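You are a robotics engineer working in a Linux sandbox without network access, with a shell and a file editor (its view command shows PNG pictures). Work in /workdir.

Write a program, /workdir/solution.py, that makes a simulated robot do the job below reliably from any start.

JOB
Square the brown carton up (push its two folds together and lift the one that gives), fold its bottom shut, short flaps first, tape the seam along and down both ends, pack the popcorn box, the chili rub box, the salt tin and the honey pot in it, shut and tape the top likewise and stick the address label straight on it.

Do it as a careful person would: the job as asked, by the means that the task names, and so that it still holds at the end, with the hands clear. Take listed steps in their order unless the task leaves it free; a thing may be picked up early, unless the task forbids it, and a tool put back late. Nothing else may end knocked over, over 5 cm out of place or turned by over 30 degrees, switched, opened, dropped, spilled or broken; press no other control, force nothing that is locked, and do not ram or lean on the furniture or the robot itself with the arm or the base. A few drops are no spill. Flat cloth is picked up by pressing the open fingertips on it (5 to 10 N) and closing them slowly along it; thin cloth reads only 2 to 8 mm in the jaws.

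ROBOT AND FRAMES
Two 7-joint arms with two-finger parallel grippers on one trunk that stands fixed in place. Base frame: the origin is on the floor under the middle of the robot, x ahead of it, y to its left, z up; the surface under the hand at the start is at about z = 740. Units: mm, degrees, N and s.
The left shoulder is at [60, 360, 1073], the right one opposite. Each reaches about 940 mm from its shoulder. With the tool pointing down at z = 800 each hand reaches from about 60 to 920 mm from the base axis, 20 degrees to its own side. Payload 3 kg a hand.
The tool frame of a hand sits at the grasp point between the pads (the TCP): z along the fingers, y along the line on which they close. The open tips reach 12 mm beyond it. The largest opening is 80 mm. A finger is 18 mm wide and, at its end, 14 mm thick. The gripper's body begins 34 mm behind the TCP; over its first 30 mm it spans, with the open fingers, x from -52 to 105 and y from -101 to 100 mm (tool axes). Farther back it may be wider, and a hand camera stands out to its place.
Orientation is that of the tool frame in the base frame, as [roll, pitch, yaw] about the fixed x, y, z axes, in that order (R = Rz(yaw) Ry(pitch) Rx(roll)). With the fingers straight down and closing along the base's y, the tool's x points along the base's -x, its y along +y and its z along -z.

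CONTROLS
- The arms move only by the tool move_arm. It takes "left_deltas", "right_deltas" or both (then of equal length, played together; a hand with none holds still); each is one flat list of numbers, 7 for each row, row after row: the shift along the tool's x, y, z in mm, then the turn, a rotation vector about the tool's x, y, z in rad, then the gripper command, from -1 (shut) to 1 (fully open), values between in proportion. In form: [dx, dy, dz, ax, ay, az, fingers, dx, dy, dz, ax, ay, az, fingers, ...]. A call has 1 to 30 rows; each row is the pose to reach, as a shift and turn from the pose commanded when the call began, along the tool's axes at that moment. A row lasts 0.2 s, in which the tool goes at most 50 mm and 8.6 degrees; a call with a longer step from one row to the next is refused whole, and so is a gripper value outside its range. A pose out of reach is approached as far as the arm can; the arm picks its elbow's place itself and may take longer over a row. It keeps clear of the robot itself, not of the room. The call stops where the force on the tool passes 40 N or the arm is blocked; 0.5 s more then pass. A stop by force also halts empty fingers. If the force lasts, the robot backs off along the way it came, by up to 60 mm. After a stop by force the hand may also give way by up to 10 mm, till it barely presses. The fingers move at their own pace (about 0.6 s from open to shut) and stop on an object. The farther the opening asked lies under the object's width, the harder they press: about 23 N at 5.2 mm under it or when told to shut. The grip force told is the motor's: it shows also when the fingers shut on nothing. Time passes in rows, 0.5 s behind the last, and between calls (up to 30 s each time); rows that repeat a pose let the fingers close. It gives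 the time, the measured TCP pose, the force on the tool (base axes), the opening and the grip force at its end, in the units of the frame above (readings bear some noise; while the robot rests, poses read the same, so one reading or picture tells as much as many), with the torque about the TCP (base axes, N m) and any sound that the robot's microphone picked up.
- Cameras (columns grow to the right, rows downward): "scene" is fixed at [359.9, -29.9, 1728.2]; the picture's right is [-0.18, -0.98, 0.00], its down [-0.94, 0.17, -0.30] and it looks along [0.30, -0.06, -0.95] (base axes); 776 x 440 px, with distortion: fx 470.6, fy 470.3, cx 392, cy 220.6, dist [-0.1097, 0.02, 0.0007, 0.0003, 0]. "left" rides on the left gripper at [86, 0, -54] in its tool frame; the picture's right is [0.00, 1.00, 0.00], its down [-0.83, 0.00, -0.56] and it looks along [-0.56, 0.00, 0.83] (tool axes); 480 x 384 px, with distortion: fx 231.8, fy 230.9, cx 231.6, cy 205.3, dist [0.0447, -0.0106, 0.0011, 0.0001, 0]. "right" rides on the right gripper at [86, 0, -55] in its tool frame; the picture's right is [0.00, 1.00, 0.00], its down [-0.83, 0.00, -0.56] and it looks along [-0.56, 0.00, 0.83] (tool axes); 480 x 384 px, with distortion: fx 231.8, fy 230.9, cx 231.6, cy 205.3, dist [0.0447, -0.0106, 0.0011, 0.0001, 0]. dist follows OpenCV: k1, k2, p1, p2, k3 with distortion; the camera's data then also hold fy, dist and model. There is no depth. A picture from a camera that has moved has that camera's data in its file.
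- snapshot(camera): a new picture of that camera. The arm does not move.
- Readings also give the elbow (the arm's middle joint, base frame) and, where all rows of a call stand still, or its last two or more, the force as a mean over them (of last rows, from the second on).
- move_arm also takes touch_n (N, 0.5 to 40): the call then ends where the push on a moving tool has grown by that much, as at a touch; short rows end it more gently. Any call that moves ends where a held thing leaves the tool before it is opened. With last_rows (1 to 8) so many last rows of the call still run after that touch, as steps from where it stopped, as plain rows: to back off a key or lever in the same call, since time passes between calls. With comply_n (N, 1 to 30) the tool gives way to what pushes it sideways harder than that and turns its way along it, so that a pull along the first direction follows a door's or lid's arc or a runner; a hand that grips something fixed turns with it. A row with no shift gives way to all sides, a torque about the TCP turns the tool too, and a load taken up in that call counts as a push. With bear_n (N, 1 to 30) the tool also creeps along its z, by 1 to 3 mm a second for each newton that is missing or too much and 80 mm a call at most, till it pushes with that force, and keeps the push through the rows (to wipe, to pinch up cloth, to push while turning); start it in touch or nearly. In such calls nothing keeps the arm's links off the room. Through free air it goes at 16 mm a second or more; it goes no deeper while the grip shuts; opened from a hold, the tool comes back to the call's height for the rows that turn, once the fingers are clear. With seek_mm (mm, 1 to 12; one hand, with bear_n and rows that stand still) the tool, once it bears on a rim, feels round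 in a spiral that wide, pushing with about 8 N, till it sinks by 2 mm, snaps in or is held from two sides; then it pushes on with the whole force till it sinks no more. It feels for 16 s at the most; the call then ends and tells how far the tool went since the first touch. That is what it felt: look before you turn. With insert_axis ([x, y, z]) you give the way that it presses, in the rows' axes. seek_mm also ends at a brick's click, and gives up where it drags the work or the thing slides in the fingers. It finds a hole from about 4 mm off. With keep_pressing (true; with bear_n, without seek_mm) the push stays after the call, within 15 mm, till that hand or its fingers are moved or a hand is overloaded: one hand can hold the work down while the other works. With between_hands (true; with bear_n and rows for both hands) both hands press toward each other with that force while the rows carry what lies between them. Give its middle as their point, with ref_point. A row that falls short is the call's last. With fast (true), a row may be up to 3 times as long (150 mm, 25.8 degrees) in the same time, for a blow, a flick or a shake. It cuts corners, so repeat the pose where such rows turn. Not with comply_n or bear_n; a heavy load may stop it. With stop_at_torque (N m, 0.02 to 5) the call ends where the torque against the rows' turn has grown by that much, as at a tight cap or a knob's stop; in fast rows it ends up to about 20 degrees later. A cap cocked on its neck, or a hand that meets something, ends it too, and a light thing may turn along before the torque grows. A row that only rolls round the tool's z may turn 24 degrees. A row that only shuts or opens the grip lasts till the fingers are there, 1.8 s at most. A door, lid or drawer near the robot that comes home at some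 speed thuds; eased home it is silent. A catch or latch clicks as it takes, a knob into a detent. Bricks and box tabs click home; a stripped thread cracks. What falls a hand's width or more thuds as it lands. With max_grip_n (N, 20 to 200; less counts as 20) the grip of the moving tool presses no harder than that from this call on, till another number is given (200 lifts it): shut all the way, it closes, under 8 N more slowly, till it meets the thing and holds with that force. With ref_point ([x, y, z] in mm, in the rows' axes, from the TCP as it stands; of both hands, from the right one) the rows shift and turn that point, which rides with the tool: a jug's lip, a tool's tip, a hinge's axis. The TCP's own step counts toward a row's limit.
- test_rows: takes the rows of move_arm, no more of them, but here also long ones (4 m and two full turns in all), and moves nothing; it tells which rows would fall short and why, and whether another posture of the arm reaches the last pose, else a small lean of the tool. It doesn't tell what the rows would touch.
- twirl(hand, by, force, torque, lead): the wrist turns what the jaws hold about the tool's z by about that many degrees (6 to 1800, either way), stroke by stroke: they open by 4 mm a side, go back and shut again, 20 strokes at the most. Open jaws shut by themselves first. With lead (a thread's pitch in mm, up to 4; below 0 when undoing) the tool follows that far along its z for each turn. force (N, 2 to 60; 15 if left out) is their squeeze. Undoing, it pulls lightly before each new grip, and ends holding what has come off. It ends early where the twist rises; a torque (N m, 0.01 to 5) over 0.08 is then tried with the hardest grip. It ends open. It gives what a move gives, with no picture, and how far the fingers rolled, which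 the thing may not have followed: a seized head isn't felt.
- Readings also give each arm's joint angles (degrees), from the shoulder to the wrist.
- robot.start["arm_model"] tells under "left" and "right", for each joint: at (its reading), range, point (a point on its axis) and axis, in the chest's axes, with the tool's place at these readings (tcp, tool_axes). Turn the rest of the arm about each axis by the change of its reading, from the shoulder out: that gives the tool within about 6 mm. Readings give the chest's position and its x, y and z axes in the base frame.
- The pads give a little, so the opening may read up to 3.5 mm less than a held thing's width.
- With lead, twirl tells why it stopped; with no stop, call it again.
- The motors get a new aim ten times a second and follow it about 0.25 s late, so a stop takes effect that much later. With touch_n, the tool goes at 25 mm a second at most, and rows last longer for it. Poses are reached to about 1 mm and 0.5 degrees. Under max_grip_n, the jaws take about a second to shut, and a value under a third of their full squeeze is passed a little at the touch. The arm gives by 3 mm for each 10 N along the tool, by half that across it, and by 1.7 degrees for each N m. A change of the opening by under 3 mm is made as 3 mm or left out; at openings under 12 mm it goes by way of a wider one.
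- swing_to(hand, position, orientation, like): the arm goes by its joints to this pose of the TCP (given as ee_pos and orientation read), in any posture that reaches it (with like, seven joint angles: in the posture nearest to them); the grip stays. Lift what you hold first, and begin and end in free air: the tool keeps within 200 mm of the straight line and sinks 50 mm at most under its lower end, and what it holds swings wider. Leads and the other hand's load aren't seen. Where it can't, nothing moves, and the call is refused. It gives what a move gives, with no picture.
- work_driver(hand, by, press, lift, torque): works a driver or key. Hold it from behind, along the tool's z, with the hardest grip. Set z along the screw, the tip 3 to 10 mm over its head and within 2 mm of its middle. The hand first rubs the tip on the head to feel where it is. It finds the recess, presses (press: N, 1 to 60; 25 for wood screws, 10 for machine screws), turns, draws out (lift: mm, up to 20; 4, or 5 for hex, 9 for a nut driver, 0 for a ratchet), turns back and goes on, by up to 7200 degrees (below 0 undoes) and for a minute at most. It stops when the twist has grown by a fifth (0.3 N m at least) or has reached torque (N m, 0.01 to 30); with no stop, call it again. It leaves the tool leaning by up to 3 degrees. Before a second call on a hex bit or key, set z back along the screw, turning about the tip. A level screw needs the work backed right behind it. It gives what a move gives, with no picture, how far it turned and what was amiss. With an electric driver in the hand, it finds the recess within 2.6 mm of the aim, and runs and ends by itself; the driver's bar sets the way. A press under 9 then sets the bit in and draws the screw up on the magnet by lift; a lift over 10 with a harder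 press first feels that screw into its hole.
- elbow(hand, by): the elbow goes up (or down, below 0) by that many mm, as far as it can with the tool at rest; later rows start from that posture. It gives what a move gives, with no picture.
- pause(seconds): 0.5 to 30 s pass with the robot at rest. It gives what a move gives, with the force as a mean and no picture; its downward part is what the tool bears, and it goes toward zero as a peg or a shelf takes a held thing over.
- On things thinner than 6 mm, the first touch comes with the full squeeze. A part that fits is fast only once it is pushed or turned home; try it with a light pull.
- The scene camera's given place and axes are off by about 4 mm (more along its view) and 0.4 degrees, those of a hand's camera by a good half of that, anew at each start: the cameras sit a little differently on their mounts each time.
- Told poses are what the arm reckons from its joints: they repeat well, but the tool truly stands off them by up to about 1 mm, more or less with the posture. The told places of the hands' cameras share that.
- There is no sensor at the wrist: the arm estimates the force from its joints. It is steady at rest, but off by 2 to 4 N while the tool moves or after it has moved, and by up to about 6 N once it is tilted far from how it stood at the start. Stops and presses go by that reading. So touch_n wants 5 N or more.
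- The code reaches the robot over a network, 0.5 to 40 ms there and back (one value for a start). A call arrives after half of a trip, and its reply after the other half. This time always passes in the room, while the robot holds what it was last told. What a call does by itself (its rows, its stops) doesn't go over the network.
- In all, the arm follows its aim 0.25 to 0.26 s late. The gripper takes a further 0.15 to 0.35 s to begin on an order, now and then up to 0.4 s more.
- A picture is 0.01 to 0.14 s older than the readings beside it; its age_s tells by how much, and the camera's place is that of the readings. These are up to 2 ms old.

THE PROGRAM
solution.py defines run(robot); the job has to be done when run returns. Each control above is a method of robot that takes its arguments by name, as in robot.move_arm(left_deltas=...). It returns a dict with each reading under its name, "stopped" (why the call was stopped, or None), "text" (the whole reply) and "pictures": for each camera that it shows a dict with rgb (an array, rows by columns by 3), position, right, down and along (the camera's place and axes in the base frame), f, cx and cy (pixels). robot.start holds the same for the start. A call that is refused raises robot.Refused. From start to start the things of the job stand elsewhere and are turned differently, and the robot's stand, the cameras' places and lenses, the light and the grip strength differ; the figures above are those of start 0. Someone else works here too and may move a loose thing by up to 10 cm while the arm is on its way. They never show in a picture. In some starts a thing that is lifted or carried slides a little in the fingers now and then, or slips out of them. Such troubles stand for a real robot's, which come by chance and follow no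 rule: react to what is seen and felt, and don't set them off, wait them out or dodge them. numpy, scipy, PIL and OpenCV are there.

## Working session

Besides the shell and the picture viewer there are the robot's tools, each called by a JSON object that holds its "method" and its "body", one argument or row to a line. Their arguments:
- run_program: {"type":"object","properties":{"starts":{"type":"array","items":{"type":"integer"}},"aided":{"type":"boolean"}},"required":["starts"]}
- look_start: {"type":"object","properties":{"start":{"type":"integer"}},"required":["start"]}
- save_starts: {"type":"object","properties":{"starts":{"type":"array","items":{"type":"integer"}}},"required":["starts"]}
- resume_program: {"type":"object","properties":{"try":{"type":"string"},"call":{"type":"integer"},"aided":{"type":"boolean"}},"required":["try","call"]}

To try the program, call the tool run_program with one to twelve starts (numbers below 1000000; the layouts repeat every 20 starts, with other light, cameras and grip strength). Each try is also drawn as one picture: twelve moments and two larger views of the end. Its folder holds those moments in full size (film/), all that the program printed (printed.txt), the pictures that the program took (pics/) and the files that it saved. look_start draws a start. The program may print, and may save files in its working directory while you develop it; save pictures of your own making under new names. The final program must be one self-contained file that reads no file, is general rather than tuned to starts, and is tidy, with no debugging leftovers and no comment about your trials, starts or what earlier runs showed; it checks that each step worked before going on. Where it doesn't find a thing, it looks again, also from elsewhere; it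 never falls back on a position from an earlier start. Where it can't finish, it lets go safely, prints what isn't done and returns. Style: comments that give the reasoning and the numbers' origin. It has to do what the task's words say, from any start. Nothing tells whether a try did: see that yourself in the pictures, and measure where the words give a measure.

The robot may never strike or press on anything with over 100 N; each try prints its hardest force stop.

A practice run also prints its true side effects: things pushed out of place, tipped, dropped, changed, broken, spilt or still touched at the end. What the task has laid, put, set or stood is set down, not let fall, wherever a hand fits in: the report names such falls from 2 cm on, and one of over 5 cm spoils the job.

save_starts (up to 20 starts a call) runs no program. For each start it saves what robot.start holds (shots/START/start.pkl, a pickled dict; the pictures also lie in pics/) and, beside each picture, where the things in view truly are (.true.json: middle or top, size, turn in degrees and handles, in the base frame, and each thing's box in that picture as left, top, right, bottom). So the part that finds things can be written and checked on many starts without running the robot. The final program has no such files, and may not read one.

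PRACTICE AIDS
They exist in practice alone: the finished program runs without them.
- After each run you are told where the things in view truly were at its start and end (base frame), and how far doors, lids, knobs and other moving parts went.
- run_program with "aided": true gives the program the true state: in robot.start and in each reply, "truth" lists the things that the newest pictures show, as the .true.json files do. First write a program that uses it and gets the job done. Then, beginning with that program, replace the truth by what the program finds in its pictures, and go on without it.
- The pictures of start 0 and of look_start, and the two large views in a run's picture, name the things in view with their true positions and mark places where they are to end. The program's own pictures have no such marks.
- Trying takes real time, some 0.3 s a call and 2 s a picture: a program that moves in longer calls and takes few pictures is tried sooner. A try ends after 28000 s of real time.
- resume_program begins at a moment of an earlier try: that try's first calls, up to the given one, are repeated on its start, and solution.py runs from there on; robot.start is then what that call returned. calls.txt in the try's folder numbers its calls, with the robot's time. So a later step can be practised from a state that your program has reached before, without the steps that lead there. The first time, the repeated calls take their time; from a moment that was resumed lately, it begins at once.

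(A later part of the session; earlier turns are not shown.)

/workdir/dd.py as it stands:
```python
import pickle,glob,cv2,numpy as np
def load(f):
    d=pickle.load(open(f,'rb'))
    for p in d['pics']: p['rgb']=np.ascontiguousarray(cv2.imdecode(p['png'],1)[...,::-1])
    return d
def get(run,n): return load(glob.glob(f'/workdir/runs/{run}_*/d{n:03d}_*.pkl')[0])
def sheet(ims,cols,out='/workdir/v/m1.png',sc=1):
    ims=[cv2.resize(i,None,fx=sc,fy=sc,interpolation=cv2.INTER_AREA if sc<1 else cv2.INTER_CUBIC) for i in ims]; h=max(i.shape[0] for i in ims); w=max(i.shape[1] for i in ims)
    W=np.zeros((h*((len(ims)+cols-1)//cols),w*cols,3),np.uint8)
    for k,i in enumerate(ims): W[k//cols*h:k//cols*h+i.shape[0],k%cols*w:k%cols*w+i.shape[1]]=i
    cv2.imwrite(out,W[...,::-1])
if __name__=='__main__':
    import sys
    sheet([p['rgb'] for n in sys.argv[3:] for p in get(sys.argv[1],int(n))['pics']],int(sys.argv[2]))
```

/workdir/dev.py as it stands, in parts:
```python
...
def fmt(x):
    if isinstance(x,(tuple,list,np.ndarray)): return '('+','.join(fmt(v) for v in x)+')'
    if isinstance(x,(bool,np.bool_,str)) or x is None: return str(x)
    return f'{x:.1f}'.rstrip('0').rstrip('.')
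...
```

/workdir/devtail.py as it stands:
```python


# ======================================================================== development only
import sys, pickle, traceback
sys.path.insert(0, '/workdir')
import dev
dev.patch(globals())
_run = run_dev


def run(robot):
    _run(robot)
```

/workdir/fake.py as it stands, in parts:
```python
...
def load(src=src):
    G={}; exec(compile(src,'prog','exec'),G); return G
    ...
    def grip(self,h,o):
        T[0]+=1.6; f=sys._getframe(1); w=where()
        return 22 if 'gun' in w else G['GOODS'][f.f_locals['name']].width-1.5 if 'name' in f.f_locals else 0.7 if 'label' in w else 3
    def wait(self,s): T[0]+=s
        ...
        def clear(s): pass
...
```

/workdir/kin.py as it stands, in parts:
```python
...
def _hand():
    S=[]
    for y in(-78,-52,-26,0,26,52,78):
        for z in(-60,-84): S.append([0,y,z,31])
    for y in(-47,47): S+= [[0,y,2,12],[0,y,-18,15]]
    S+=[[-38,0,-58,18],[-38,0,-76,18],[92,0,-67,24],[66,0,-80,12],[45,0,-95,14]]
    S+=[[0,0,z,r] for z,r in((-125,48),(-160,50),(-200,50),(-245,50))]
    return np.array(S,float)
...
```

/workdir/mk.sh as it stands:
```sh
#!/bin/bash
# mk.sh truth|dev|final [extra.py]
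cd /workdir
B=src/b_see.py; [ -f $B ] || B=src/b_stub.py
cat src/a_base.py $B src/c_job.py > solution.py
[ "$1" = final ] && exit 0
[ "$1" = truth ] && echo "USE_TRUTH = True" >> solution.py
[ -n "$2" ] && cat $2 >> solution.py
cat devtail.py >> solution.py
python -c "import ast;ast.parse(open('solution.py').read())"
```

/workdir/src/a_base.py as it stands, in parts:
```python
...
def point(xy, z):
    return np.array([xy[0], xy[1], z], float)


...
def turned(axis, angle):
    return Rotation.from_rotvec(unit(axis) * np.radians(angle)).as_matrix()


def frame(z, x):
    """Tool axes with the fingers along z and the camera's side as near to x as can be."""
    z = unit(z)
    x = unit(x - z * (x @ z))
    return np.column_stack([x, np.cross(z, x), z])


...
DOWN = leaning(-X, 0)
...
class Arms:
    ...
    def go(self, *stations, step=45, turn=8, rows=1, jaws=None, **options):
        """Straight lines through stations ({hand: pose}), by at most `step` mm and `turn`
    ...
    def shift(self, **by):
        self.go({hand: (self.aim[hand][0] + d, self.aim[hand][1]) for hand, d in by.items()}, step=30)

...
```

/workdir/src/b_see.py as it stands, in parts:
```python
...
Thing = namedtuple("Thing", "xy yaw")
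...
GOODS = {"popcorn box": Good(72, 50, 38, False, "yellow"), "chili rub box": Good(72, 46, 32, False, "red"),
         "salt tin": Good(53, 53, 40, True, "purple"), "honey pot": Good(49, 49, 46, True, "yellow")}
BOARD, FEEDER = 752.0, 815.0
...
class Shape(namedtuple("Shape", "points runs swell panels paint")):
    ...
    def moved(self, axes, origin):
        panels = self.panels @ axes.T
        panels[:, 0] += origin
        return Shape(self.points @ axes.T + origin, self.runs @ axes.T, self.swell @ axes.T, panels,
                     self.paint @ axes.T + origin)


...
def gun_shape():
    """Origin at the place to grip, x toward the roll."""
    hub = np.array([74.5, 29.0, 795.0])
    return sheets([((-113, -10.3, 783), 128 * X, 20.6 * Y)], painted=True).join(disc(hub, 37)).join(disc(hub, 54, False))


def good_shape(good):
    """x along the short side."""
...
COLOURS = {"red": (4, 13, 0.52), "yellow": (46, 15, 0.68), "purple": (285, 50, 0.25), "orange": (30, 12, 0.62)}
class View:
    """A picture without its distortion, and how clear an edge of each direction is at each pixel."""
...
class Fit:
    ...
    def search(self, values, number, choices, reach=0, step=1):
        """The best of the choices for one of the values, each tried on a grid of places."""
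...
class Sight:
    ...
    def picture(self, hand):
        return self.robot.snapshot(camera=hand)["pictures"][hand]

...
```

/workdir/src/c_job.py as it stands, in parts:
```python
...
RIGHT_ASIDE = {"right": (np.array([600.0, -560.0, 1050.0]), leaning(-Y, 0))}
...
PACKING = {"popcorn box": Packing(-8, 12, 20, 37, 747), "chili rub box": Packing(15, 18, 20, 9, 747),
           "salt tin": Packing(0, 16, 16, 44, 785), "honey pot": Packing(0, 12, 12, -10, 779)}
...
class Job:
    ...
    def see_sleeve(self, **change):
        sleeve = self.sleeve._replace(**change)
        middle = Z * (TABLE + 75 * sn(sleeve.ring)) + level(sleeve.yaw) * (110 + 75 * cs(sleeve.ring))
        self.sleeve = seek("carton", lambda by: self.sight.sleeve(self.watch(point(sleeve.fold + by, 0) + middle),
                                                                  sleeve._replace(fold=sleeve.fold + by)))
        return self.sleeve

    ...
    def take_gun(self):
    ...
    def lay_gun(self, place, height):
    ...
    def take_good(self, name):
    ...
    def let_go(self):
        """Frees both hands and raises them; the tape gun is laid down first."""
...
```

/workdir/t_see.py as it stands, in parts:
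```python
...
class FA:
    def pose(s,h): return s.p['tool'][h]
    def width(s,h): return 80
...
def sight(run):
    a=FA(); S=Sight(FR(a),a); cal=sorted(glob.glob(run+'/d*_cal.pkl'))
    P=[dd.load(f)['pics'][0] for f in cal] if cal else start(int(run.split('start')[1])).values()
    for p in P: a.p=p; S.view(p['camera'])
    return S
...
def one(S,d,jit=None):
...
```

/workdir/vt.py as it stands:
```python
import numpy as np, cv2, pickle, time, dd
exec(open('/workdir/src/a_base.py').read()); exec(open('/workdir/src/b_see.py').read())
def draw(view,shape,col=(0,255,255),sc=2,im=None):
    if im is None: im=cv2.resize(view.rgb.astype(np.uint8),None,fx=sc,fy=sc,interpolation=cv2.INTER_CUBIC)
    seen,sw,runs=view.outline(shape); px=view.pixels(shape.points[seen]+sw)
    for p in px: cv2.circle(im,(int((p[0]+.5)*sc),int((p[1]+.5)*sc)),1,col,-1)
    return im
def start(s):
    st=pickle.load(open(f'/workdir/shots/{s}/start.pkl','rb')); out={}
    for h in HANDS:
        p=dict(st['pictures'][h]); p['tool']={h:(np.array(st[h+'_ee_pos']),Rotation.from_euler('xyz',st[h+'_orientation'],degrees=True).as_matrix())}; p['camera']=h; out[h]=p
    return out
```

```bash
cd /workdir
cat > x4.py <<'E'
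def experiment(robot):
    j=Job(robot); a=j.arms; last={}
    def inhand(h,name,tag):
        p=j.sight.picture(h); T=p['truth']; o,R=a.pose(h); t=T.get(name)
        if not t: return
        v=np.r_[R.T@(t['centre']-o),t['tilt'],a.width(h)]
        if tag==0 or abs(v-last[h]).max()>1.8: dev.log('   H',name,tag,a.now['time'],dev.fmt(v),t['yaw']); dev.SAVE('hand',[p],tag=tag,name=name,T=T,width=a.width(h)); last[h]=v
    def guard(f,h,name):
        try: f()
        except Trouble as e:
            dev.log('   H TROUBLE',name,a.now['time'],str(e)[20:90],'| pose',dev.fmt(a.pose(h)[0]),'w',a.width(h),a.sounds); a.sounds.clear(); a.wait(1); inhand(h,name,0); j.let_go()
    def gun(hang):
        j.take_gun(); home=j.gun; inhand('right','red tape gun',0); a.shift(right=230*Z); inhand('right','red tape gun',1)
        carry={"right":(np.array([520.,-560,1100]),DOWN)}
        a.go(carry)
        if hang: a.go({"right":(np.array([520.,-450,1150]),frame(Y,Z))})
        for k in range(14): a.go({'right':(a.aim['right'][0]+(-1)**k*40*X,a.aim['right'][1])},step=8); inhand('right','red tape gun',k+2)
        a.go(carry); j.lay_gun(Thing(np.array([620.,-590]),0),1000)
    def good(name):
        j.take_good(name); top=a.aim['left']; inhand('left',name,0)
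        low=top[0]+40*X; low[2]=BOARD+GOODS[name].height-4
        for k in range(6): a.go({'left':(top[0]+(k%2)*40*X,top[1])},step=8); inhand('left',name,k+1)
        a.go({'left':(low+14*Z,top[1])},step=30); a.go({'left':(low-4*Z,top[1])},step=2,touch_n=6); a.grip('left',80); a.shift(left=100*Z)
    j.see_sleeve()
    for hang in (0,1,1): guard(lambda: gun(hang),'right','red tape gun')
    a.go(RIGHT_ASIDE)
    for name in [*PACKING]*2: guard(lambda: good(name),'left',name)
E
./mk.sh dev x4.py
```

```text
(no output)
```

{"method": "run_program", "body": {
  "starts": [41,46,47,50],
  "aided": true
}}

```text
start 41: the program ran to its end; ended at 306 s after 285 calls; force stops 0; side effects: none; picture: runs/064_start41/film.png
truly, at the start (base frame, mm): brown carton middle [680.0, -177.0, 742.0], turned -110.0 degrees; popcorn box middle [706.0, 23.0, 771.0], turned -94.0 degrees; brown carton inside top [636.0, -161.0, 818.0], turned -110.0 degrees; chili rub box middle [714.0, 129.0, 768.0], turned -94.0 degrees; salt tin middle [802.0, 19.0, 772.0], turned -94.0 degrees; honey pot middle [809.0, 119.0, 775.0], turned -94.0 degrees; address label middle [532.0, 60.0, 815.0], turned -76.0 degrees; brown carton back bottom flap middle [543.0, -287.0, 751.0], turned to 0.0 degrees (shut 90.0, open 0.0); brown carton back wall middle [628.0, -318.0, 751.0], turned to 178.0 degrees (shut 90.0, open 0.0); label feeder middle [557.0, 66.0, 777.0], turned -76.0 degrees; brown carton right bottom flap middle [534.0, -321.0, 744.0], turned to -0.0 degrees (shut 90.0, open 0.0); brown carton right wall middle [616.0, -351.0, 744.0], turned to 2.0 degrees (shut 90.0, open 0.0); brown carton back top flap middle [714.0, -349.0, 751.0], turned to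 0.0 degrees (shut 90.0, open 0.0); brown carton front bottom flap middle [594.0, -146.0, 742.0], turned to 0.0 degrees (shut 90.0, open 0.0); brown carton right top flap middle [699.0, -381.0, 744.0], turned to -0.0 degrees (shut 90.0, open 0.0); brown carton left bottom flap middle [610.0, -114.0, 748.0], turned to 0.0 degrees (shut 90.0, open 0.0)
truly, at the end (base frame, mm): brown carton middle [687.0, -174.0, 742.0], turned -112.0 degrees; popcorn box middle [707.0, 26.0, 771.0], turned -95.0 degrees; brown carton inside top [643.0, -156.0, 818.0], turned -112.0 degrees; chili rub box middle [714.0, 130.0, 768.0], turned -94.0 degrees; salt tin middle [783.0, 20.0, 772.0], turned -95.0 degrees; honey pot middle [810.0, 120.0, 775.0], turned -94.0 degrees; address label middle [532.0, 60.0, 815.0], turned -76.0 degrees; gift board middle [758.0, 73.0, 746.0], turned -94.0 degrees; label feeder middle [557.0, 66.0, 777.0], turned -76.0 degrees; brown carton left wall middle [700.0, -141.0, 748.0], turned to 2.0 degrees (shut 90.0, open 0.0); napkin middle [883.0, 410.0, 762.0], its own corners [[882.0, 304.0, 741.0], [823.0, 372.0, 741.0], [949.0, 489.0, 741.0], [907.0, 415.0, 782.0]], 23% lying open; brown carton left top flap middle [781.0, -174.0, 748.0], turned to 0.0 degrees (shut 90.0, open 0.0); brown carton left bottom flap middle [619.0, -109.0, 748.0], turned to 0.0 degrees (shut 90.0, open 0.0); red tape gun middle [466.0, -541.0, 767.0], turned 50.0 degrees; brown carton front top flap middle [771.0, -208.0, 742.0], turned to -0.0 degrees (shut 90.0, open 0.0); brown carton front bottom flap middle [602.0, -140.0, 742.0], turned to 0.0 degrees (shut 90.0, open 0.0)
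truly, parts that move: brown carton back bottom flap turns from 90 (shut) to 0 (open) degrees: 0 at the start, 0 to 0.1 on the way, 0.1 at the end; brown carton back wall turns from 90 (shut) to 0 (open) degrees: 178 at the start, 178 to 178 on the way, 178 at the end; brown carton right bottom flap turns from 90 (shut) to 0 (open) degrees: -0 at the start, -0 to 0.1 on the way, 0.1 at the end; brown carton right wall turns from 90 (shut) to 0 (open) degrees: 2 at the start, 2 to 2 on the way, 2 at the end; brown carton back top flap turns from 90 (shut) to 0 (open) degrees: 0 at the start, 0 to 0 on the way, 0 at the end; brown carton front bottom flap turns from 90 (shut) to 0 (open) degrees: 0 at the start, 0 to 0 on the way, 0 at the end; brown carton right top flap turns from 90 (shut) to 0 (open) degrees: -0 at the start, -0 to 0.1 on the way, 0.1 at the end; brown carton left bottom flap turns from 90 (shut) to 0 (open) degrees: 0 at the start, 0 to 0 on the way, 0 at the end

start 46: the program ran to its end; ended at 386 s after 346 calls; force stops 0; side effects: none; picture: runs/064_start46/film.png
truly, at the start (base frame, mm): brown carton middle [645.0, -200.0, 742.0], turned -74.0 degrees; popcorn box middle [686.0, 33.0, 771.0], turned -101.0 degrees; brown carton inside top [600.0, -213.0, 818.0], turned -74.0 degrees; chili rub box middle [706.0, 137.0, 768.0], turned -101.0 degrees; salt tin middle [781.0, 18.0, 772.0], turned -101.0 degrees; honey pot middle [800.0, 116.0, 775.0], turned -101.0 degrees; address label middle [513.0, 78.0, 815.0], turned -90.0 degrees; label feeder middle [539.0, 78.0, 777.0], turned -90.0 degrees; brown carton back bottom flap middle [598.0, -369.0, 751.0], turned to 0.0 degrees (shut 90.0, open 0.0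); brown carton back wall middle [686.0, -344.0, 751.0], turned to 178.0 degrees (shut 90.0, open 0.0); brown carton front bottom flap middle [557.0, -225.0, 742.0], turned to 0.0 degrees (shut 90.0, open 0.0); brown carton left bottom flap middle [551.0, -190.0, 748.0], turned to 0.0 degrees (shut 90.0, open 0.0); brown carton left wall middle [636.0, -166.0, 748.0], turned to 2.0 degrees (shut 90.0, open 0.0); gift board middle [743.0, 76.0, 746.0], turned -101.0 degrees; brown carton back top flap middle [774.0, -319.0, 751.0], turned to 0.0 degrees (shut 90.0, open 0.0); brown carton front top flap middle [733.0, -175.0, 742.0], turned to 0.0 degrees (shut 90.0, open 0.0)
truly, at the end (base frame, mm): brown carton middle [645.0, -200.0, 742.0], turned -74.0 degrees; popcorn box middle [688.0, 34.0, 771.0], turned -101.0 degrees; brown carton inside top [600.0, -213.0, 818.0], turned -74.0 degrees; chili rub box middle [706.0, 137.0, 768.0], turned -100.0 degrees; salt tin middle [760.0, 0.0, 772.0], turned -128.0 degrees; honey pot middle [800.0, 115.0, 775.0], turned -101.0 degrees; address label middle [513.0, 78.0, 815.0], turned -90.0 degrees; gift board middle [743.0, 76.0, 746.0], turned -101.0 degrees; label feeder middle [539.0, 78.0, 777.0], turned -90.0 degrees; brown carton left top flap middle [720.0, -142.0, 748.0], turned to 0.0 degrees (shut 90.0, open 0.0); brown carton front top flap middle [733.0, -175.0, 742.0], turned to 0.0 degrees (shut 90.0, open 0.0); napkin middle [883.0, 410.0, 762.0], its own corners [[882.0, 304.0, 741.0], [823.0, 372.0, 741.0], [949.0, 489.0, 741.0], [907.0, 415.0, 782.0]], 23% lying open; red tape gun middle [662.0, -572.0, 769.0], turned 0.0 degrees; brown carton left wall middle [636.0, -166.0, 748.0], turned to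 2.0 degrees (shut 90.0, open 0.0); brown carton right bottom flap middle [612.0, -402.0, 744.0], turned to -0.0 degrees (shut 90.0, open 0.0); brown carton back bottom flap middle [598.0, -369.0, 751.0], turned to 0.0 degrees (shut 90.0, open 0.0)
truly, parts that move: brown carton back bottom flap turns from 90 (shut) to 0 (open) degrees: 0 at the start, 0 to 0 on the way, 0 at the end; brown carton back wall turns from 90 (shut) to 0 (open) degrees: 178 at the start, 178 to 178 on the way, 178 at the end; brown carton front bottom flap turns from 90 (shut) to 0 (open) degrees: 0 at the start, 0 to 0 on the way, 0 at the end; brown carton left bottom flap turns from 90 (shut) to 0 (open) degrees: 0 at the start, 0 to 0 on the way, 0 at the end; brown carton left wall turns from 90 (shut) to 0 (open) degrees: 2 at the start, 2 to 2 on the way, 2 at the end; brown carton back top flap turns from 90 (shut) to 0 (open) degrees: 0 at the start, 0 to 0 on the way, 0 at the end; brown carton front top flap turns from 90 (shut) to 0 (open) degrees: 0 at the start, 0 to 0 on the way, 0 at the end; brown carton left top flap turns from 90 (shut) to 0 (open) degrees: 0 at the start, 0 to 0 on the way, 0 at the end

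start 47: the program ran to its end; ended at 352 s after 319 calls; force stops 0; side effects: none; picture: runs/064_start47/film.png
truly, at the start (base frame, mm): brown carton middle [670.0, -190.0, 742.0], turned -100.0 degrees; popcorn box middle [705.0, 12.0, 771.0], turned -95.0 degrees; brown carton inside top [624.0, -182.0, 818.0], turned -100.0 degrees; chili rub box middle [714.0, 118.0, 768.0], turned -95.0 degrees; salt tin middle [801.0, 6.0, 772.0], turned -95.0 degrees; honey pot middle [810.0, 106.0, 775.0], turned -95.0 degrees; address label middle [537.0, 69.0, 815.0], turned -103.0 degrees; brown carton back bottom flap middle [554.0, -322.0, 751.0], turned to 0.0 degrees (shut 90.0, open 0.0); label feeder middle [562.0, 63.0, 777.0], turned -103.0 degrees; brown carton front bottom flap middle [580.0, -175.0, 742.0], turned to 0.0 degrees (shut 90.0, open 0.0); brown carton left bottom flap middle [590.0, -141.0, 748.0], turned to 0.0 degrees (shut 90.0, open 0.0); brown carton right bottom flap middle [552.0, -358.0, 744.0], turned to -0.0 degrees (shut 90.0, open 0.0); brown carton back wall middle [644.0, -338.0, 751.0], turned to 178.0 degrees (shut 90.0, open 0.0); brown carton left wall middle [676.0, -156.0, 748.0], turned to 2.0 degrees (shut 90.0, open 0.0); brown carton right wall middle [638.0, -373.0, 744.0], turned to 2.0 degrees (shut 90.0, open 0.0); brown carton back top flap middle [734.0, -354.0, 751.0], turned to 0.0 degrees (shut 90.0, open 0.0)
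truly, at the end (base frame, mm): brown carton middle [670.0, -190.0, 742.0], turned -100.0 degrees; popcorn box middle [706.0, 12.0, 771.0], turned -95.0 degrees; brown carton inside top [624.0, -182.0, 818.0], turned -100.0 degrees; chili rub box middle [751.0, 94.0, 768.0], turned -95.0 degrees; salt tin middle [802.0, 5.0, 772.0], turned -95.0 degrees; honey pot middle [810.0, 104.0, 775.0], turned -95.0 degrees; address label middle [537.0, 69.0, 815.0], turned -103.0 degrees; gift board middle [757.0, 60.0, 746.0], turned -95.0 degrees; label feeder middle [562.0, 63.0, 777.0], turned -103.0 degrees; brown carton left top flap middle [762.0, -171.0, 748.0], turned to 0.0 degrees (shut 90.0, open 0.0); brown carton left wall middle [676.0, -156.0, 748.0], turned to 2.0 degrees (shut 90.0, open 0.0); napkin middle [883.0, 410.0, 762.0], its own corners [[882.0, 304.0, 741.0], [823.0, 372.0, 741.0], [950.0, 489.0, 741.0], [907.0, 415.0, 782.0]], 23% lying open; brown carton front top flap middle [760.0, -206.0, 742.0], turned to 0.0 degrees (shut 90.0, open 0.0); brown carton left bottom flap middle [590.0, -141.0, 748.0], turned to 0.0 degrees (shut 90.0, open 0.0); red tape gun middle [660.0, -573.0, 769.0], turned 0.0 degrees; brown carton front bottom flap middle [580.0, -175.0, 742.0], turned to 0.0 degrees (shut 90.0, open 0.0)
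truly, parts that move: brown carton back bottom flap turns from 90 (shut) to 0 (open) degrees: 0 at the start, 0 to 0 on the way, 0 at the end; brown carton front bottom flap turns from 90 (shut) to 0 (open) degrees: 0 at the start, 0 to 0 on the way, 0 at the end; brown carton left bottom flap turns from 90 (shut) to 0 (open) degrees: 0 at the start, 0 to 0 on the way, 0 at the end; brown carton right bottom flap turns from 90 (shut) to 0 (open) degrees: -0 at the start, -0 to -0 on the way, -0 at the end; brown carton back wall turns from 90 (shut) to 0 (open) degrees: 178 at the start, 178 to 178 on the way, 178 at the end; brown carton left wall turns from 90 (shut) to 0 (open) degrees: 2 at the start, 2 to 2 on the way, 2 at the end; brown carton right wall turns from 90 (shut) to 0 (open) degrees: 2 at the start, 2 to 2 on the way, 2 at the end; brown carton back top flap turns from 90 (shut) to 0 (open) degrees: 0 at the start, 0 to 0 on the way, 0 at the end

start 50: the program ran to its end; ended at 358 s after 319 calls; force stops 0; side effects: none; picture: runs/064_start50/film.png
truly, at the start (base frame, mm): brown carton middle [650.0, -186.0, 742.0], turned -121.0 degrees; popcorn box middle [709.0, 43.0, 771.0], turned -104.0 degrees; brown carton inside top [610.0, -162.0, 818.0], turned -121.0 degrees; chili rub box middle [733.0, 146.0, 768.0], turned -104.0 degrees; salt tin middle [803.0, 23.0, 772.0], turned -104.0 degrees; honey pot middle [826.0, 120.0, 775.0], turned -104.0 degrees; address label middle [534.0, 68.0, 815.0], turned -107.0 degrees; label feeder middle [559.0, 60.0, 777.0], turned -107.0 degrees; brown carton back wall middle [573.0, -314.0, 751.0], turned to 178.0 degrees (shut 90.0, open 0.0); brown carton back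 bottom flap middle [495.0, -267.0, 751.0], turned to 0.0 degrees (shut 90.0, open 0.0); brown carton right wall middle [555.0, -345.0, 744.0], turned to 2.0 degrees (shut 90.0, open 0.0); brown carton right bottom flap middle [480.0, -299.0, 744.0], turned to -0.0 degrees (shut 90.0, open 0.0); brown carton front bottom flap middle [572.0, -139.0, 742.0], turned to 0.0 degrees (shut 90.0, open 0.0); brown carton left wall middle [668.0, -156.0, 748.0], turned to 2.0 degrees (shut 90.0, open 0.0); brown carton left bottom flap middle [593.0, -111.0, 748.0], turned to 0.0 degrees (shut 90.0, open 0.0); brown carton back top flap middle [651.0, -361.0, 751.0], turned to 0.0 degrees (shut 90.0, open 0.0)
truly, at the end (base frame, mm): popcorn box middle [710.0, 44.0, 771.0], turned -104.0 degrees; brown carton inside top [610.0, -162.0, 818.0], turned -121.0 degrees; chili rub box middle [734.0, 146.0, 768.0], turned -104.0 degrees; salt tin middle [804.0, 23.0, 772.0], turned -104.0 degrees; honey pot middle [783.0, 114.0, 775.0], turned -104.0 degrees; address label middle [534.0, 68.0, 815.0], turned -107.0 degrees; gift board middle [768.0, 83.0, 746.0], turned -104.0 degrees; red tape gun middle [659.0, -573.0, 769.0], turned 0.0 degrees; label feeder middle [559.0, 60.0, 777.0], turned -107.0 degrees; napkin middle [883.0, 410.0, 762.0], its own corners [[882.0, 304.0, 741.0], [823.0, 372.0, 741.0], [949.0, 489.0, 741.0], [907.0, 415.0, 782.0]], 23% lying open; brown carton right top flap middle [630.0, -389.0, 744.0], turned to -0.0 degrees (shut 90.0, open 0.0); brown carton back top flap middle [651.0, -361.0, 751.0], turned to 0.0 degrees (shut 90.0, open 0.0)
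truly, parts that move: brown carton back wall turns from 90 (shut) to 0 (open) degrees: 178 at the start, 178 to 178 on the way, 178 at the end; brown carton back bottom flap turns from 90 (shut) to 0 (open) degrees: 0 at the start, 0 to 0 on the way, 0 at the end; brown carton right wall turns from 90 (shut) to 0 (open) degrees: 2 at the start, 2 to 2 on the way, 2 at the end; brown carton right bottom flap turns from 90 (shut) to 0 (open) degrees: -0 at the start, -0 to -0 on the way, -0 at the end; brown carton front bottom flap turns from 90 (shut) to 0 (open) degrees: 0 at the start, 0 to 0 on the way, 0 at the end; brown carton left wall turns from 90 (shut) to 0 (open) degrees: 2 at the start, 2 to 2 on the way, 2 at the end; brown carton left bottom flap turns from 90 (shut) to 0 (open) degrees: 0 at the start, 0 to 0 on the way, 0 at the end; brown carton back top flap turns from 90 (shut) to 0 (open) degrees: 0 at the start, 0 to 0 on the way, 0 at the end
```

```bash
cd /workdir; for d in runs/064_*; do echo == $d; grep '   H\|EXC\|real' $d/log.txt | cut -c5-190; done
```

```text
== runs/064_start41
 red tape gun 0 19.3 (-39.1,17,0.2,0,22.1) 15.0
 red tape gun 14 43.5 (-39.3,17.3,3.8,6,21.9) 0.0
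 red tape gun 0 64.0 (-39.7,17.4,0.1,0,22.1) 0.0
 TROUBLE red tape gun 66.2 : stopped in row 8 (right hand): the held thing left the tool; the com | pose (618.7,-590.7,980.9) w 0.0 []
 red tape gun 0 67.7 (153.7,47.9,213.6,174,0) 50.0
 TROUBLE red tape gun 80.7 to be seen | pose (568.6,-480.6,1000.3) w 80.0 []
 red tape gun 0 82.8 (101.9,-61.8,233,174,80) 50.0
 popcorn box 0 102.2 (3.2,-0.5,16.8,0,71.8) -94.0
 chili rub box 0 130.2 (-19.1,-0.7,5.7,0,71.8) -94.0
 salt tin 0 156.6 (-5.3,0,15.4,0,52.2) -94.0
 TROUBLE salt tin 163.6 : stopped in row 4 (left hand): the held thing left the tool; the comm | pose (771.2,19.9,989.8) w 0.0 ['thud']
 salt tin 0 165.1 (-50.7,-0.2,211.9,0,0) -95.0
 honey pot 0 178.7 (-6.2,-0.7,18.3,0,47.8) -94.0
 popcorn box 0 206.9 (4.5,-0.2,15.7,0,71.8) -95.0
 chili rub box 0 234.6 (-18.7,-0.7,6.4,0,71.8) -94.0
 salt tin 0 262.5 (-4.1,-0.2,15,0,52) -95.0
 honey pot 0 289.4 (-5,-0.2,18,0,48.1) -94.0
 619 cpu 19
== runs/064_start46
 red tape gun 0 19.5 (-42.5,17.7,-0.2,0,22) 5.0
 red tape gun 0 64.6 (-41.8,18,0.2,0,22) 0.0
 red tape gun 2 73.3 (-42,16.8,0.8,90,22) 128.0
 red tape gun 0 116.1 (-41.2,17.4,0.5,0,22) -1.0
 red tape gun 2 125.1 (-40.6,16.9,4.4,94,22) 89.0
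 popcorn box 0 175.0 (5.8,0,16.6,0,71.8) -101.0
 chili rub box 0 205.3 (-18.3,0,7.4,0,71.8) -101.0
 salt tin 0 232.3 (-2.9,0,15,0,51.8) -101.0
 honey pot 0 259.6 (-3.3,0.5,17.9,0,47.9) -101.0
 popcorn box 0 288.4 (5.7,-0.4,16.3,0,71.8) -101.0
 chili rub box 0 322.5 (-17.5,0.4,7.5,0,71.8) -100.0
 salt tin 0 349.7 (-3.6,0.4,14.8,0,51.8) -101.0
 TROUBLE salt tin 353.2 : stopped in row 4 (left hand): the held thing left the tool; the comm | pose (753.6,19.4,989.7) w 40.2 ['thud']
 salt tin 0 354.7 (-52.1,19.1,211.4,0,0) -128.0
 honey pot 0 369.1 (-3.5,-0.1,18.4,0,47.9) -101.0
 806 cpu 19
== runs/064_start47
 red tape gun 0 19.4 (-39.8,16.9,0.1,0,22.1) -6.0
 red tape gun 1 21.6 (-38.3,16.5,9.7,13,22.1) -7.0
 red tape gun 14 45.2 (-38.1,17.3,12.2,17,22.1) 0.0
 red tape gun 0 65.7 (-39.6,17.5,0.5,0,22.1) 0.0
 red tape gun 1 67.8 (-39.7,16.9,2.3,4,22.1) 0.0
 red tape gun 2 74.3 (-39.9,16.7,3.4,94,22.1) 89.0
 red tape gun 0 116.9 (-39.7,16.8,0.5,0,22.1) 0.0
 red tape gun 2 125.5 (-40.2,17.3,0.8,91,22.1) 80.0
 popcorn box 0 173.9 (3.1,-0.7,16,0,71.8) -95.0
 TROUBLE chili rub box 197.5 he fingers at the chili rub box | pose (730.6,116.3,796.8) w 80.0 []
 chili rub box 0 199.0 (12.1,20,34.4,0,80) -95.0
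 salt tin 0 214.2 (-4.6,-0.5,14.2,0,52.1) -95.0
 honey pot 0 241.2 (-5.2,0.1,18.8,0,48.3) -95.0
 popcorn box 0 269.1 (3.6,0.1,16.4,0,72) -95.0
 TROUBLE chili rub box 292.6  not between the fingers | pose (766.6,92.8,779.9) w 80.0 []
 chili rub box 0 294.2 (-18.5,0.3,6.5,0,80) -95.0
 salt tin 0 309.2 (-6.3,0.6,15,0,52.3) -95.0
 honey pot 0 336.0 (-5,-0.1,17.9,0,48.1) -95.0
 732 cpu 17
== runs/064_start50
 red tape gun 0 19.5 (-40.4,18,0.3,0,22.1) 12.0
 red tape gun 0 64.6 (-39.9,17.8,-0.1,0,21.8) 0.0
 red tape gun 2 73.2 (-40.3,17.4,0.1,90,21.8) -174.0
 red tape gun 0 115.5 (-39,17.3,-0.1,0,22.1) 0.0
 red tape gun 2 124.1 (-38.9,16.8,0.1,90,21.8) 68.0
 popcorn box 0 172.7 (4.9,0.3,16.9,0,71.7) -104.0
 chili rub box 0 200.3 (-18.9,-0.1,6.2,0,71.7) -103.0
 salt tin 0 227.4 (-4.3,0.4,14.8,0,52) -104.0
 honey pot 0 258.3 (-4.2,-0.4,18.5,0,47.9) -104.0
 popcorn box 0 287.8 (5.5,0.4,17.5,0,71.7) -104.0
 TROUBLE chili rub box 311.8 he fingers at the chili rub box | pose (750.5,149,798) w 79.9 []
 chili rub box 0 313.3 (-23.6,6.7,24,0,79.9) -104.0
 salt tin 0 328.5 (-3.2,0.4,15,0,52) -104.0
 TROUBLE honey pot 351.6  between the fingers | pose (826.3,118.9,794.4) w 79.9 []
 honey pot 0 353.3 (-43.9,14.9,10.4,0,79.9) -104.0
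 756 cpu 17
```

```bash
cd /workdir
for d in runs/063_* runs/064_*; do grep -H ' good \|still' $d/log.txt; done | sed 's/runs.//; s/.log.txt//' | python -c "
import sys,re
for l in sys.stdin:
    m=re.search(r'ERR \(([-\d.]+),([-\d.]+),([-\d.]+)\) s([\d.]+) p([\d.]+)',l)
    if 'still True' in l: continue
    if m and 'None' not in l and abs(float(m[1]))<2.5 and abs(float(m[2]))<2.5 and (abs(float(m[3]))<2.5 or 'box' not in l) and float(m[4])>0.85: continue
    print(l.rstrip()[:150])
"; grep -h 'still True' runs/06[34]_*/log.txt | awk '{print $4}' | sort | head -12 | tr '\n' ' '
```

```text
063_start43:[35] d10 good chili rub box ((699.3,141.8),-0) ERR (1.3,0.8,-1) s0.80 p0.89
063_start44:[38] d10 good chili rub box ((718.7,144.5),-6.5) ERR (0.7,-3.5,0.5) s0.90 p0.89
063_start44:[55] d15 good salt tin ((802,33.2),-6.8) ERR (1,-0.8,0.2) s0.85 p1.00
063_start44:[68] d18 good honey pot ((812.1,129.6),-6.8) ERR (-0.9,-4.4,0.2) s1.00 p1.00
063_start44:[70] d19 good honey pot ((813.3,131.4),-6.8) ERR (0.3,-2.6,0.2) s1.00 p1.00
063_start46:[38] d10 good chili rub box None ERR ((706,137),-11) s0.72 p0.67
063_start48:[23] d6 good popcorn box None ERR ((695,52),1) s0.70 p0.67
063_start48:[25] d7 good popcorn box ((697.6,53.2),0.6) ERR (2.6,1.2,-0.4) s1.00 p1.00
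063_start48:[40] d11 good chili rub box None ERR ((694,158),1) s0.74 p0.56
063_start48:[42] d12 good chili rub box ((696.7,158.7),0.8) ERR (2.7,0.7,-0.2) s0.99 p0.89
063_start50:[40] d11 good chili rub box ((735.5,153.4),-13.8) ERR (2.5,7.4,0.2) s0.88 p0.67
063_start51:[55] d15 good salt tin ((793.3,37),-9.6) ERR (0.3,-1,-0.6) s0.82 p1.00
063_start51:[68] d18 good honey pot ((808.7,133.8),-9.6) ERR (-0.3,-3.2,-0.6) s0.97 p1.00
063_start53:[23] d6 good popcorn box ((695.4,27.1),-2.9) ERR (-2.6,1.1,0.1) s0.94 p0.67
063_start53:[38] d10 good chili rub box ((704.6,101.9),-5.2) ERR (1.6,-30.1,-2.2) s0.83 p0.56
063_start53:[55] d15 good salt tin ((791.2,24.6),-3.3) ERR (-2.8,0.6,-0.3) s1.00 p1.00
063_start53:[57] d16 good salt tin ((793,24.5),-3.3) ERR (-1,0.5,-0.3) s0.85 p1.00
063_start53:[70] d19 good honey pot ((795.4,122.5),-3.3) ERR (-3.6,-1.5,-0.3) s1.00 p1.00
064_start46:[168] d18 good chili rub box None ERR ((706,137),-11) s0.69 p0.67
064_start46:[222] d27 good honey pot ((797.4,116.8),-10.2) ERR (-2.6,0.8,0.8) s1.00 p1.00
064_start46:[274] d35 good chili rub box None ERR ((706,136),-11) s0.73 p0.67
064_start47:[168] d21 good chili rub box ((716.2,117.6),-5.7) ERR (2.2,-0.4,-0.7) s0.80 p0.67
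064_start47:[257] d36 good chili rub box ((753.8,94.9),-5.5) ERR (2.8,0.9,-0.5) s0.93 p0.89
064_start47:   d38 still False s0.77 p0.44
064_start50:[196] d23 good salt tin ((803.5,23.5),-13) ERR (0.5,0.5,1) s0.79 p1.00
064_start50:[246] d30 good popcorn box ((710.6,44.7),-14.5) ERR (2.6,0.7,-0.5) s1.00 p0.89
064_start50:[274] d35 good chili rub box ((735.8,152.7),-13.5) ERR (1.8,6.7,-0.5) s0.86 p0.67
064_start50:   d43 still False s0.89 p1.00
s0.75 s0.78 s0.88 s0.88 s0.89 s0.89 s0.90 s0.90 s0.91 s0.91 s0.91 s0.91 
```

```bash
cd /workdir && cat > t_show.py <<'E'
from t_see import *
def show(specs,cols=3,sc=2,crop=None):
    ims=[]
    for r,n in specs:
        run=glob.glob(f'runs/{r}*')[0]; S=sight(run); d=dd.load(glob.glob(f'{run}/d{n:03d}_*')[0]); out,V=one(S,d); print(r,n,fmt(out),fmt(d['true']),S.support)
        sh=good_shape(GOODS[d['args'][0]]) if d['kind']=='good' else gun_shape()
        im=draw(V[0],sh.moved(turned(Z,out.yaw),point(out.xy,0)) if out else sh,sc=sc); ims.append(im)
    dd.sheet(ims,cols,sc=0.7)
if __name__=='__main__': show([(a.split(':')[0],int(a.split(':')[1])) for a in sys.argv[1:]])
E
python t_show.py 063_start50:11 063_start53:10 063_start46:10 064_start47:38 063_start48:6 063_start44:18
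```

```text
063_start50 11 ((735.5,153.4),-13.8) ((733,146),-14) 0.8818985367864448
063_start53 10 ((704.6,101.9),-5.2) ((703,132),-3) 0.8336045890163748
063_start46 10 None ((706,137),-11) 0.7229555285625764
064_start47 38 ((721.1,96.7),-5.5) ((751,94),-5) 0.7708250302888646
063_start48 6 None ((695,52),1) 0.70044039482604
063_start44 18 ((812.1,129.6),-6.8) ((813,134),-7) 0.9999999999937347
```

View /workdir/v/m1.png

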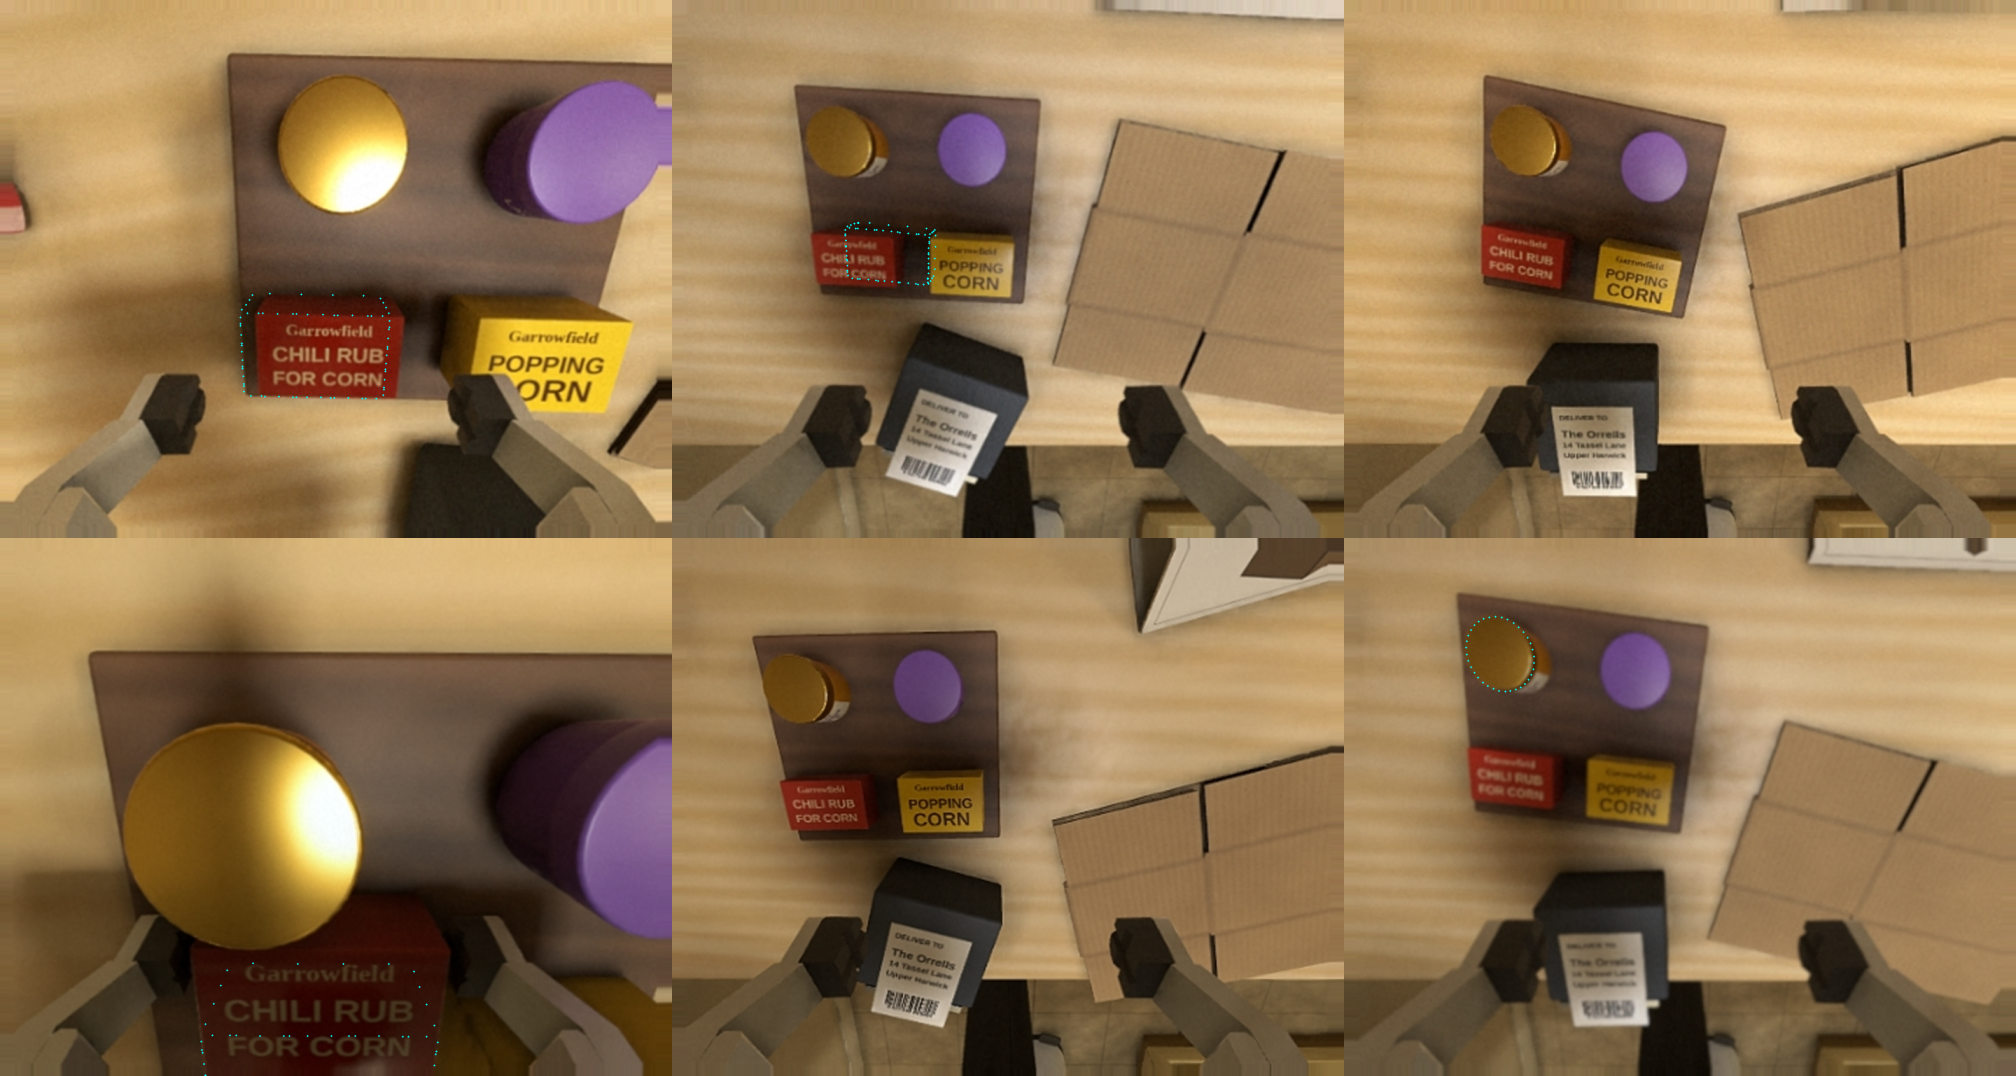

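```bash
cd /workdir && cat > t_mask.py <<'E'
from vt import *
import glob,sys
specs=[('063_start50',11,'red'),('063_start53',10,'red'),('064_start47',38,'red'),('062_start42',14,'red'),('062_start42',6,'yellow'),('060_start29',21,'yellow'),('063_start48',6,'yellow'),('063_start44',18,'yellow'),('063_start44',19,'yellow'),('063_start44',20,'yellow'),('064_start50',23,'purple'),('063_start44',15,'purple')]
ims=[]
for r,n,c in specs:
    d=dd.load(glob.glob(f'runs/{r}/d{n:03d}_*')[0]); v=View(d['pics'][0]); hue,sat,val=np.moveaxis(v.hsv,-1,0); m,sp,ls=COLOURS[c]
    k=((abs((hue-m+180)%360-180)<sp)&(sat>ls)&(val>0.1)).astype(np.uint8); im=np.ascontiguousarray(v.rgb.astype(np.uint8))
    cs_,_=cv2.findContours(k,cv2.RETR_EXTERNAL,cv2.CHAIN_APPROX_NONE); cv2.drawContours(im,cs_,-1,(0,255,255),1); ims.append(im)
dd.sheet(ims,4)
E
python t_mask.py
```

```text
(no output)
```

View /workdir/v/m1.png

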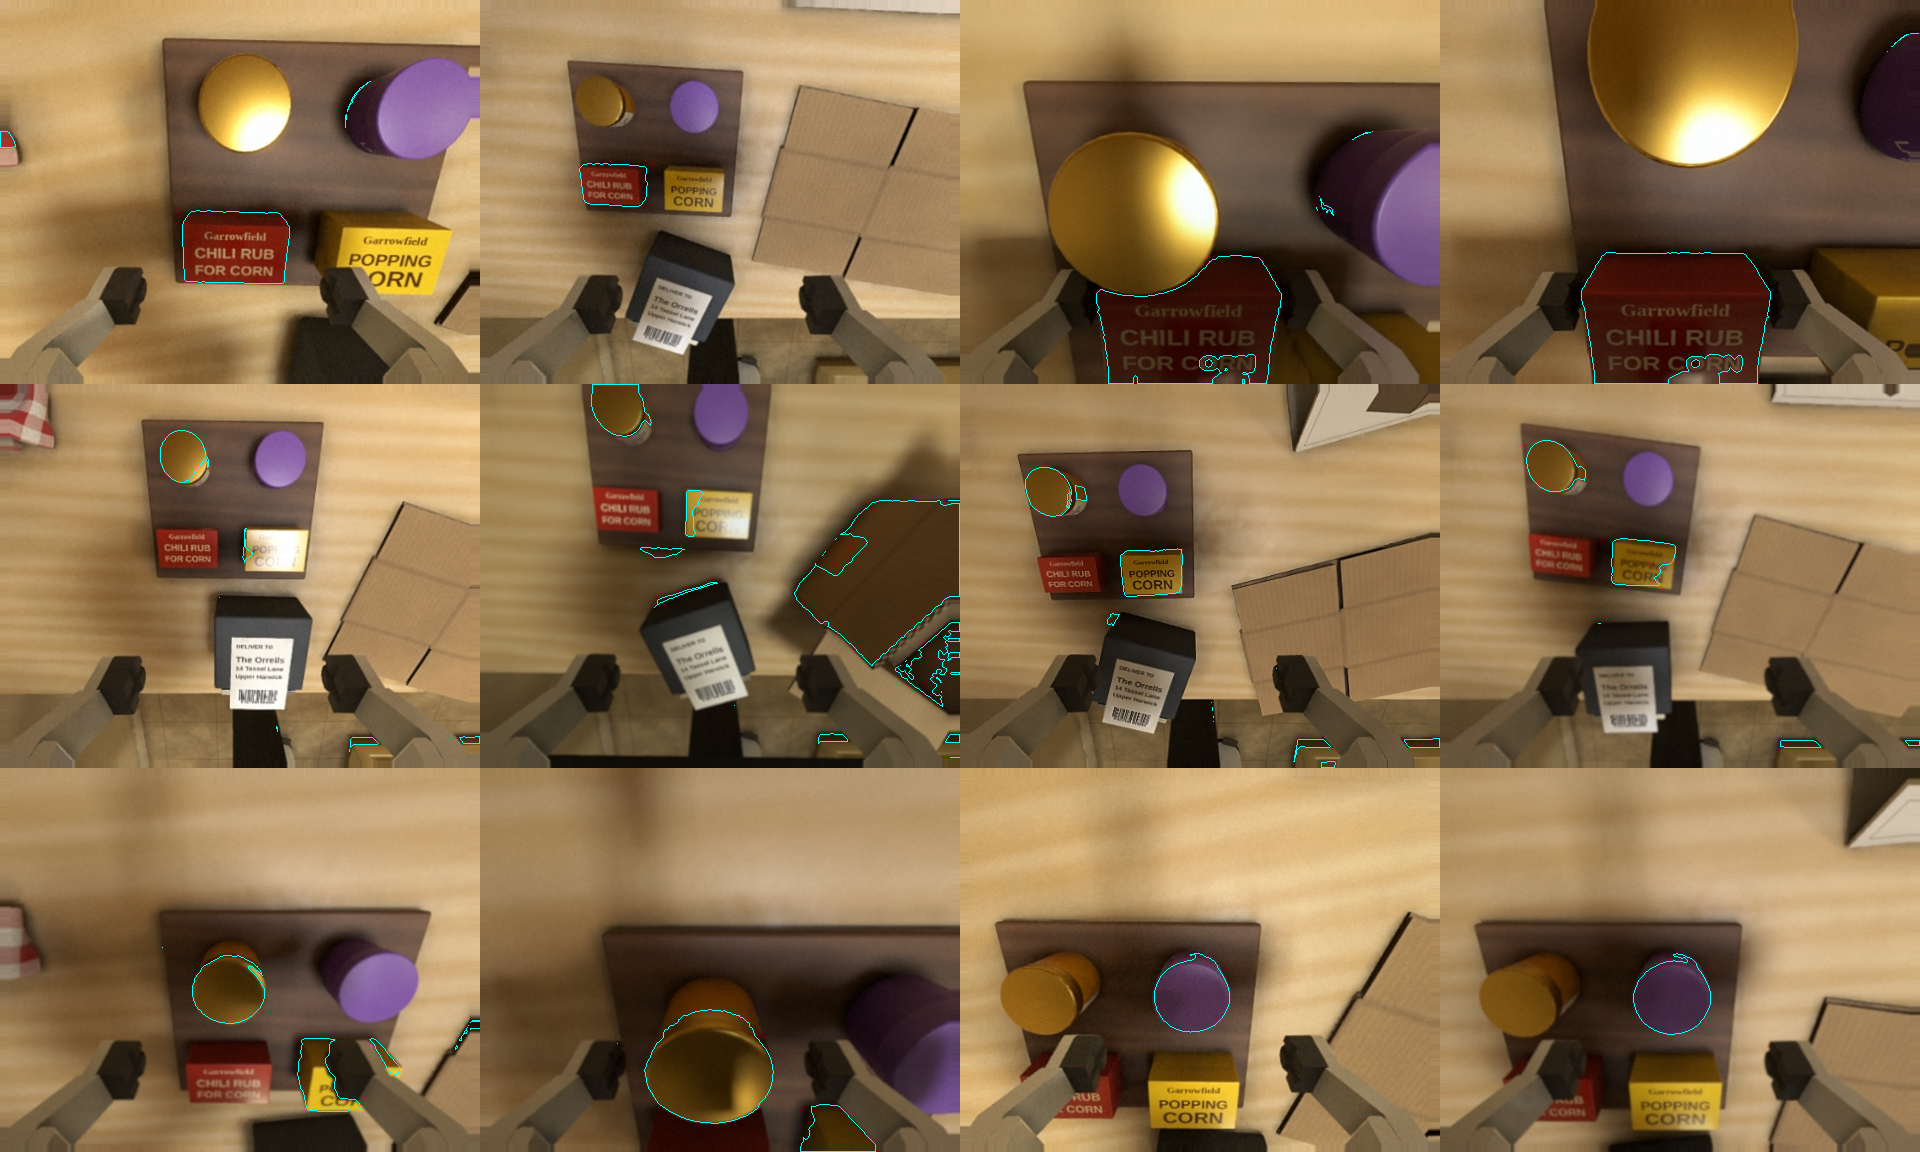

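```bash
cd /workdir && python - <<'E'
import dd,glob
ims=[]
for r,k in(('064_start47',(0,1,2,5)),('064_start41',(3,4)),('064_start46',(2,4))):
    F=[f for f in sorted(glob.glob(f'runs/{r}/d*_hand.pkl'))]
    for i in k:
        d=dd.load(F[i]); ims.append(d['pics'][0]['rgb']); print(F[i],d['tag'],d['T'][d['name']]['tilt'])
dd.sheet(ims,4)
E
```

```text
runs/064_start47/d005_hand.pkl 0 0
runs/064_start47/d006_hand.pkl 1 13
runs/064_start47/d007_hand.pkl 14 17
runs/064_start47/d012_hand.pkl 2 94
runs/064_start41/d010_hand.pkl 0 174
runs/064_start41/d016_hand.pkl 0 174
runs/064_start46/d009_hand.pkl 2 90
runs/064_start46/d013_hand.pkl 2 94
```

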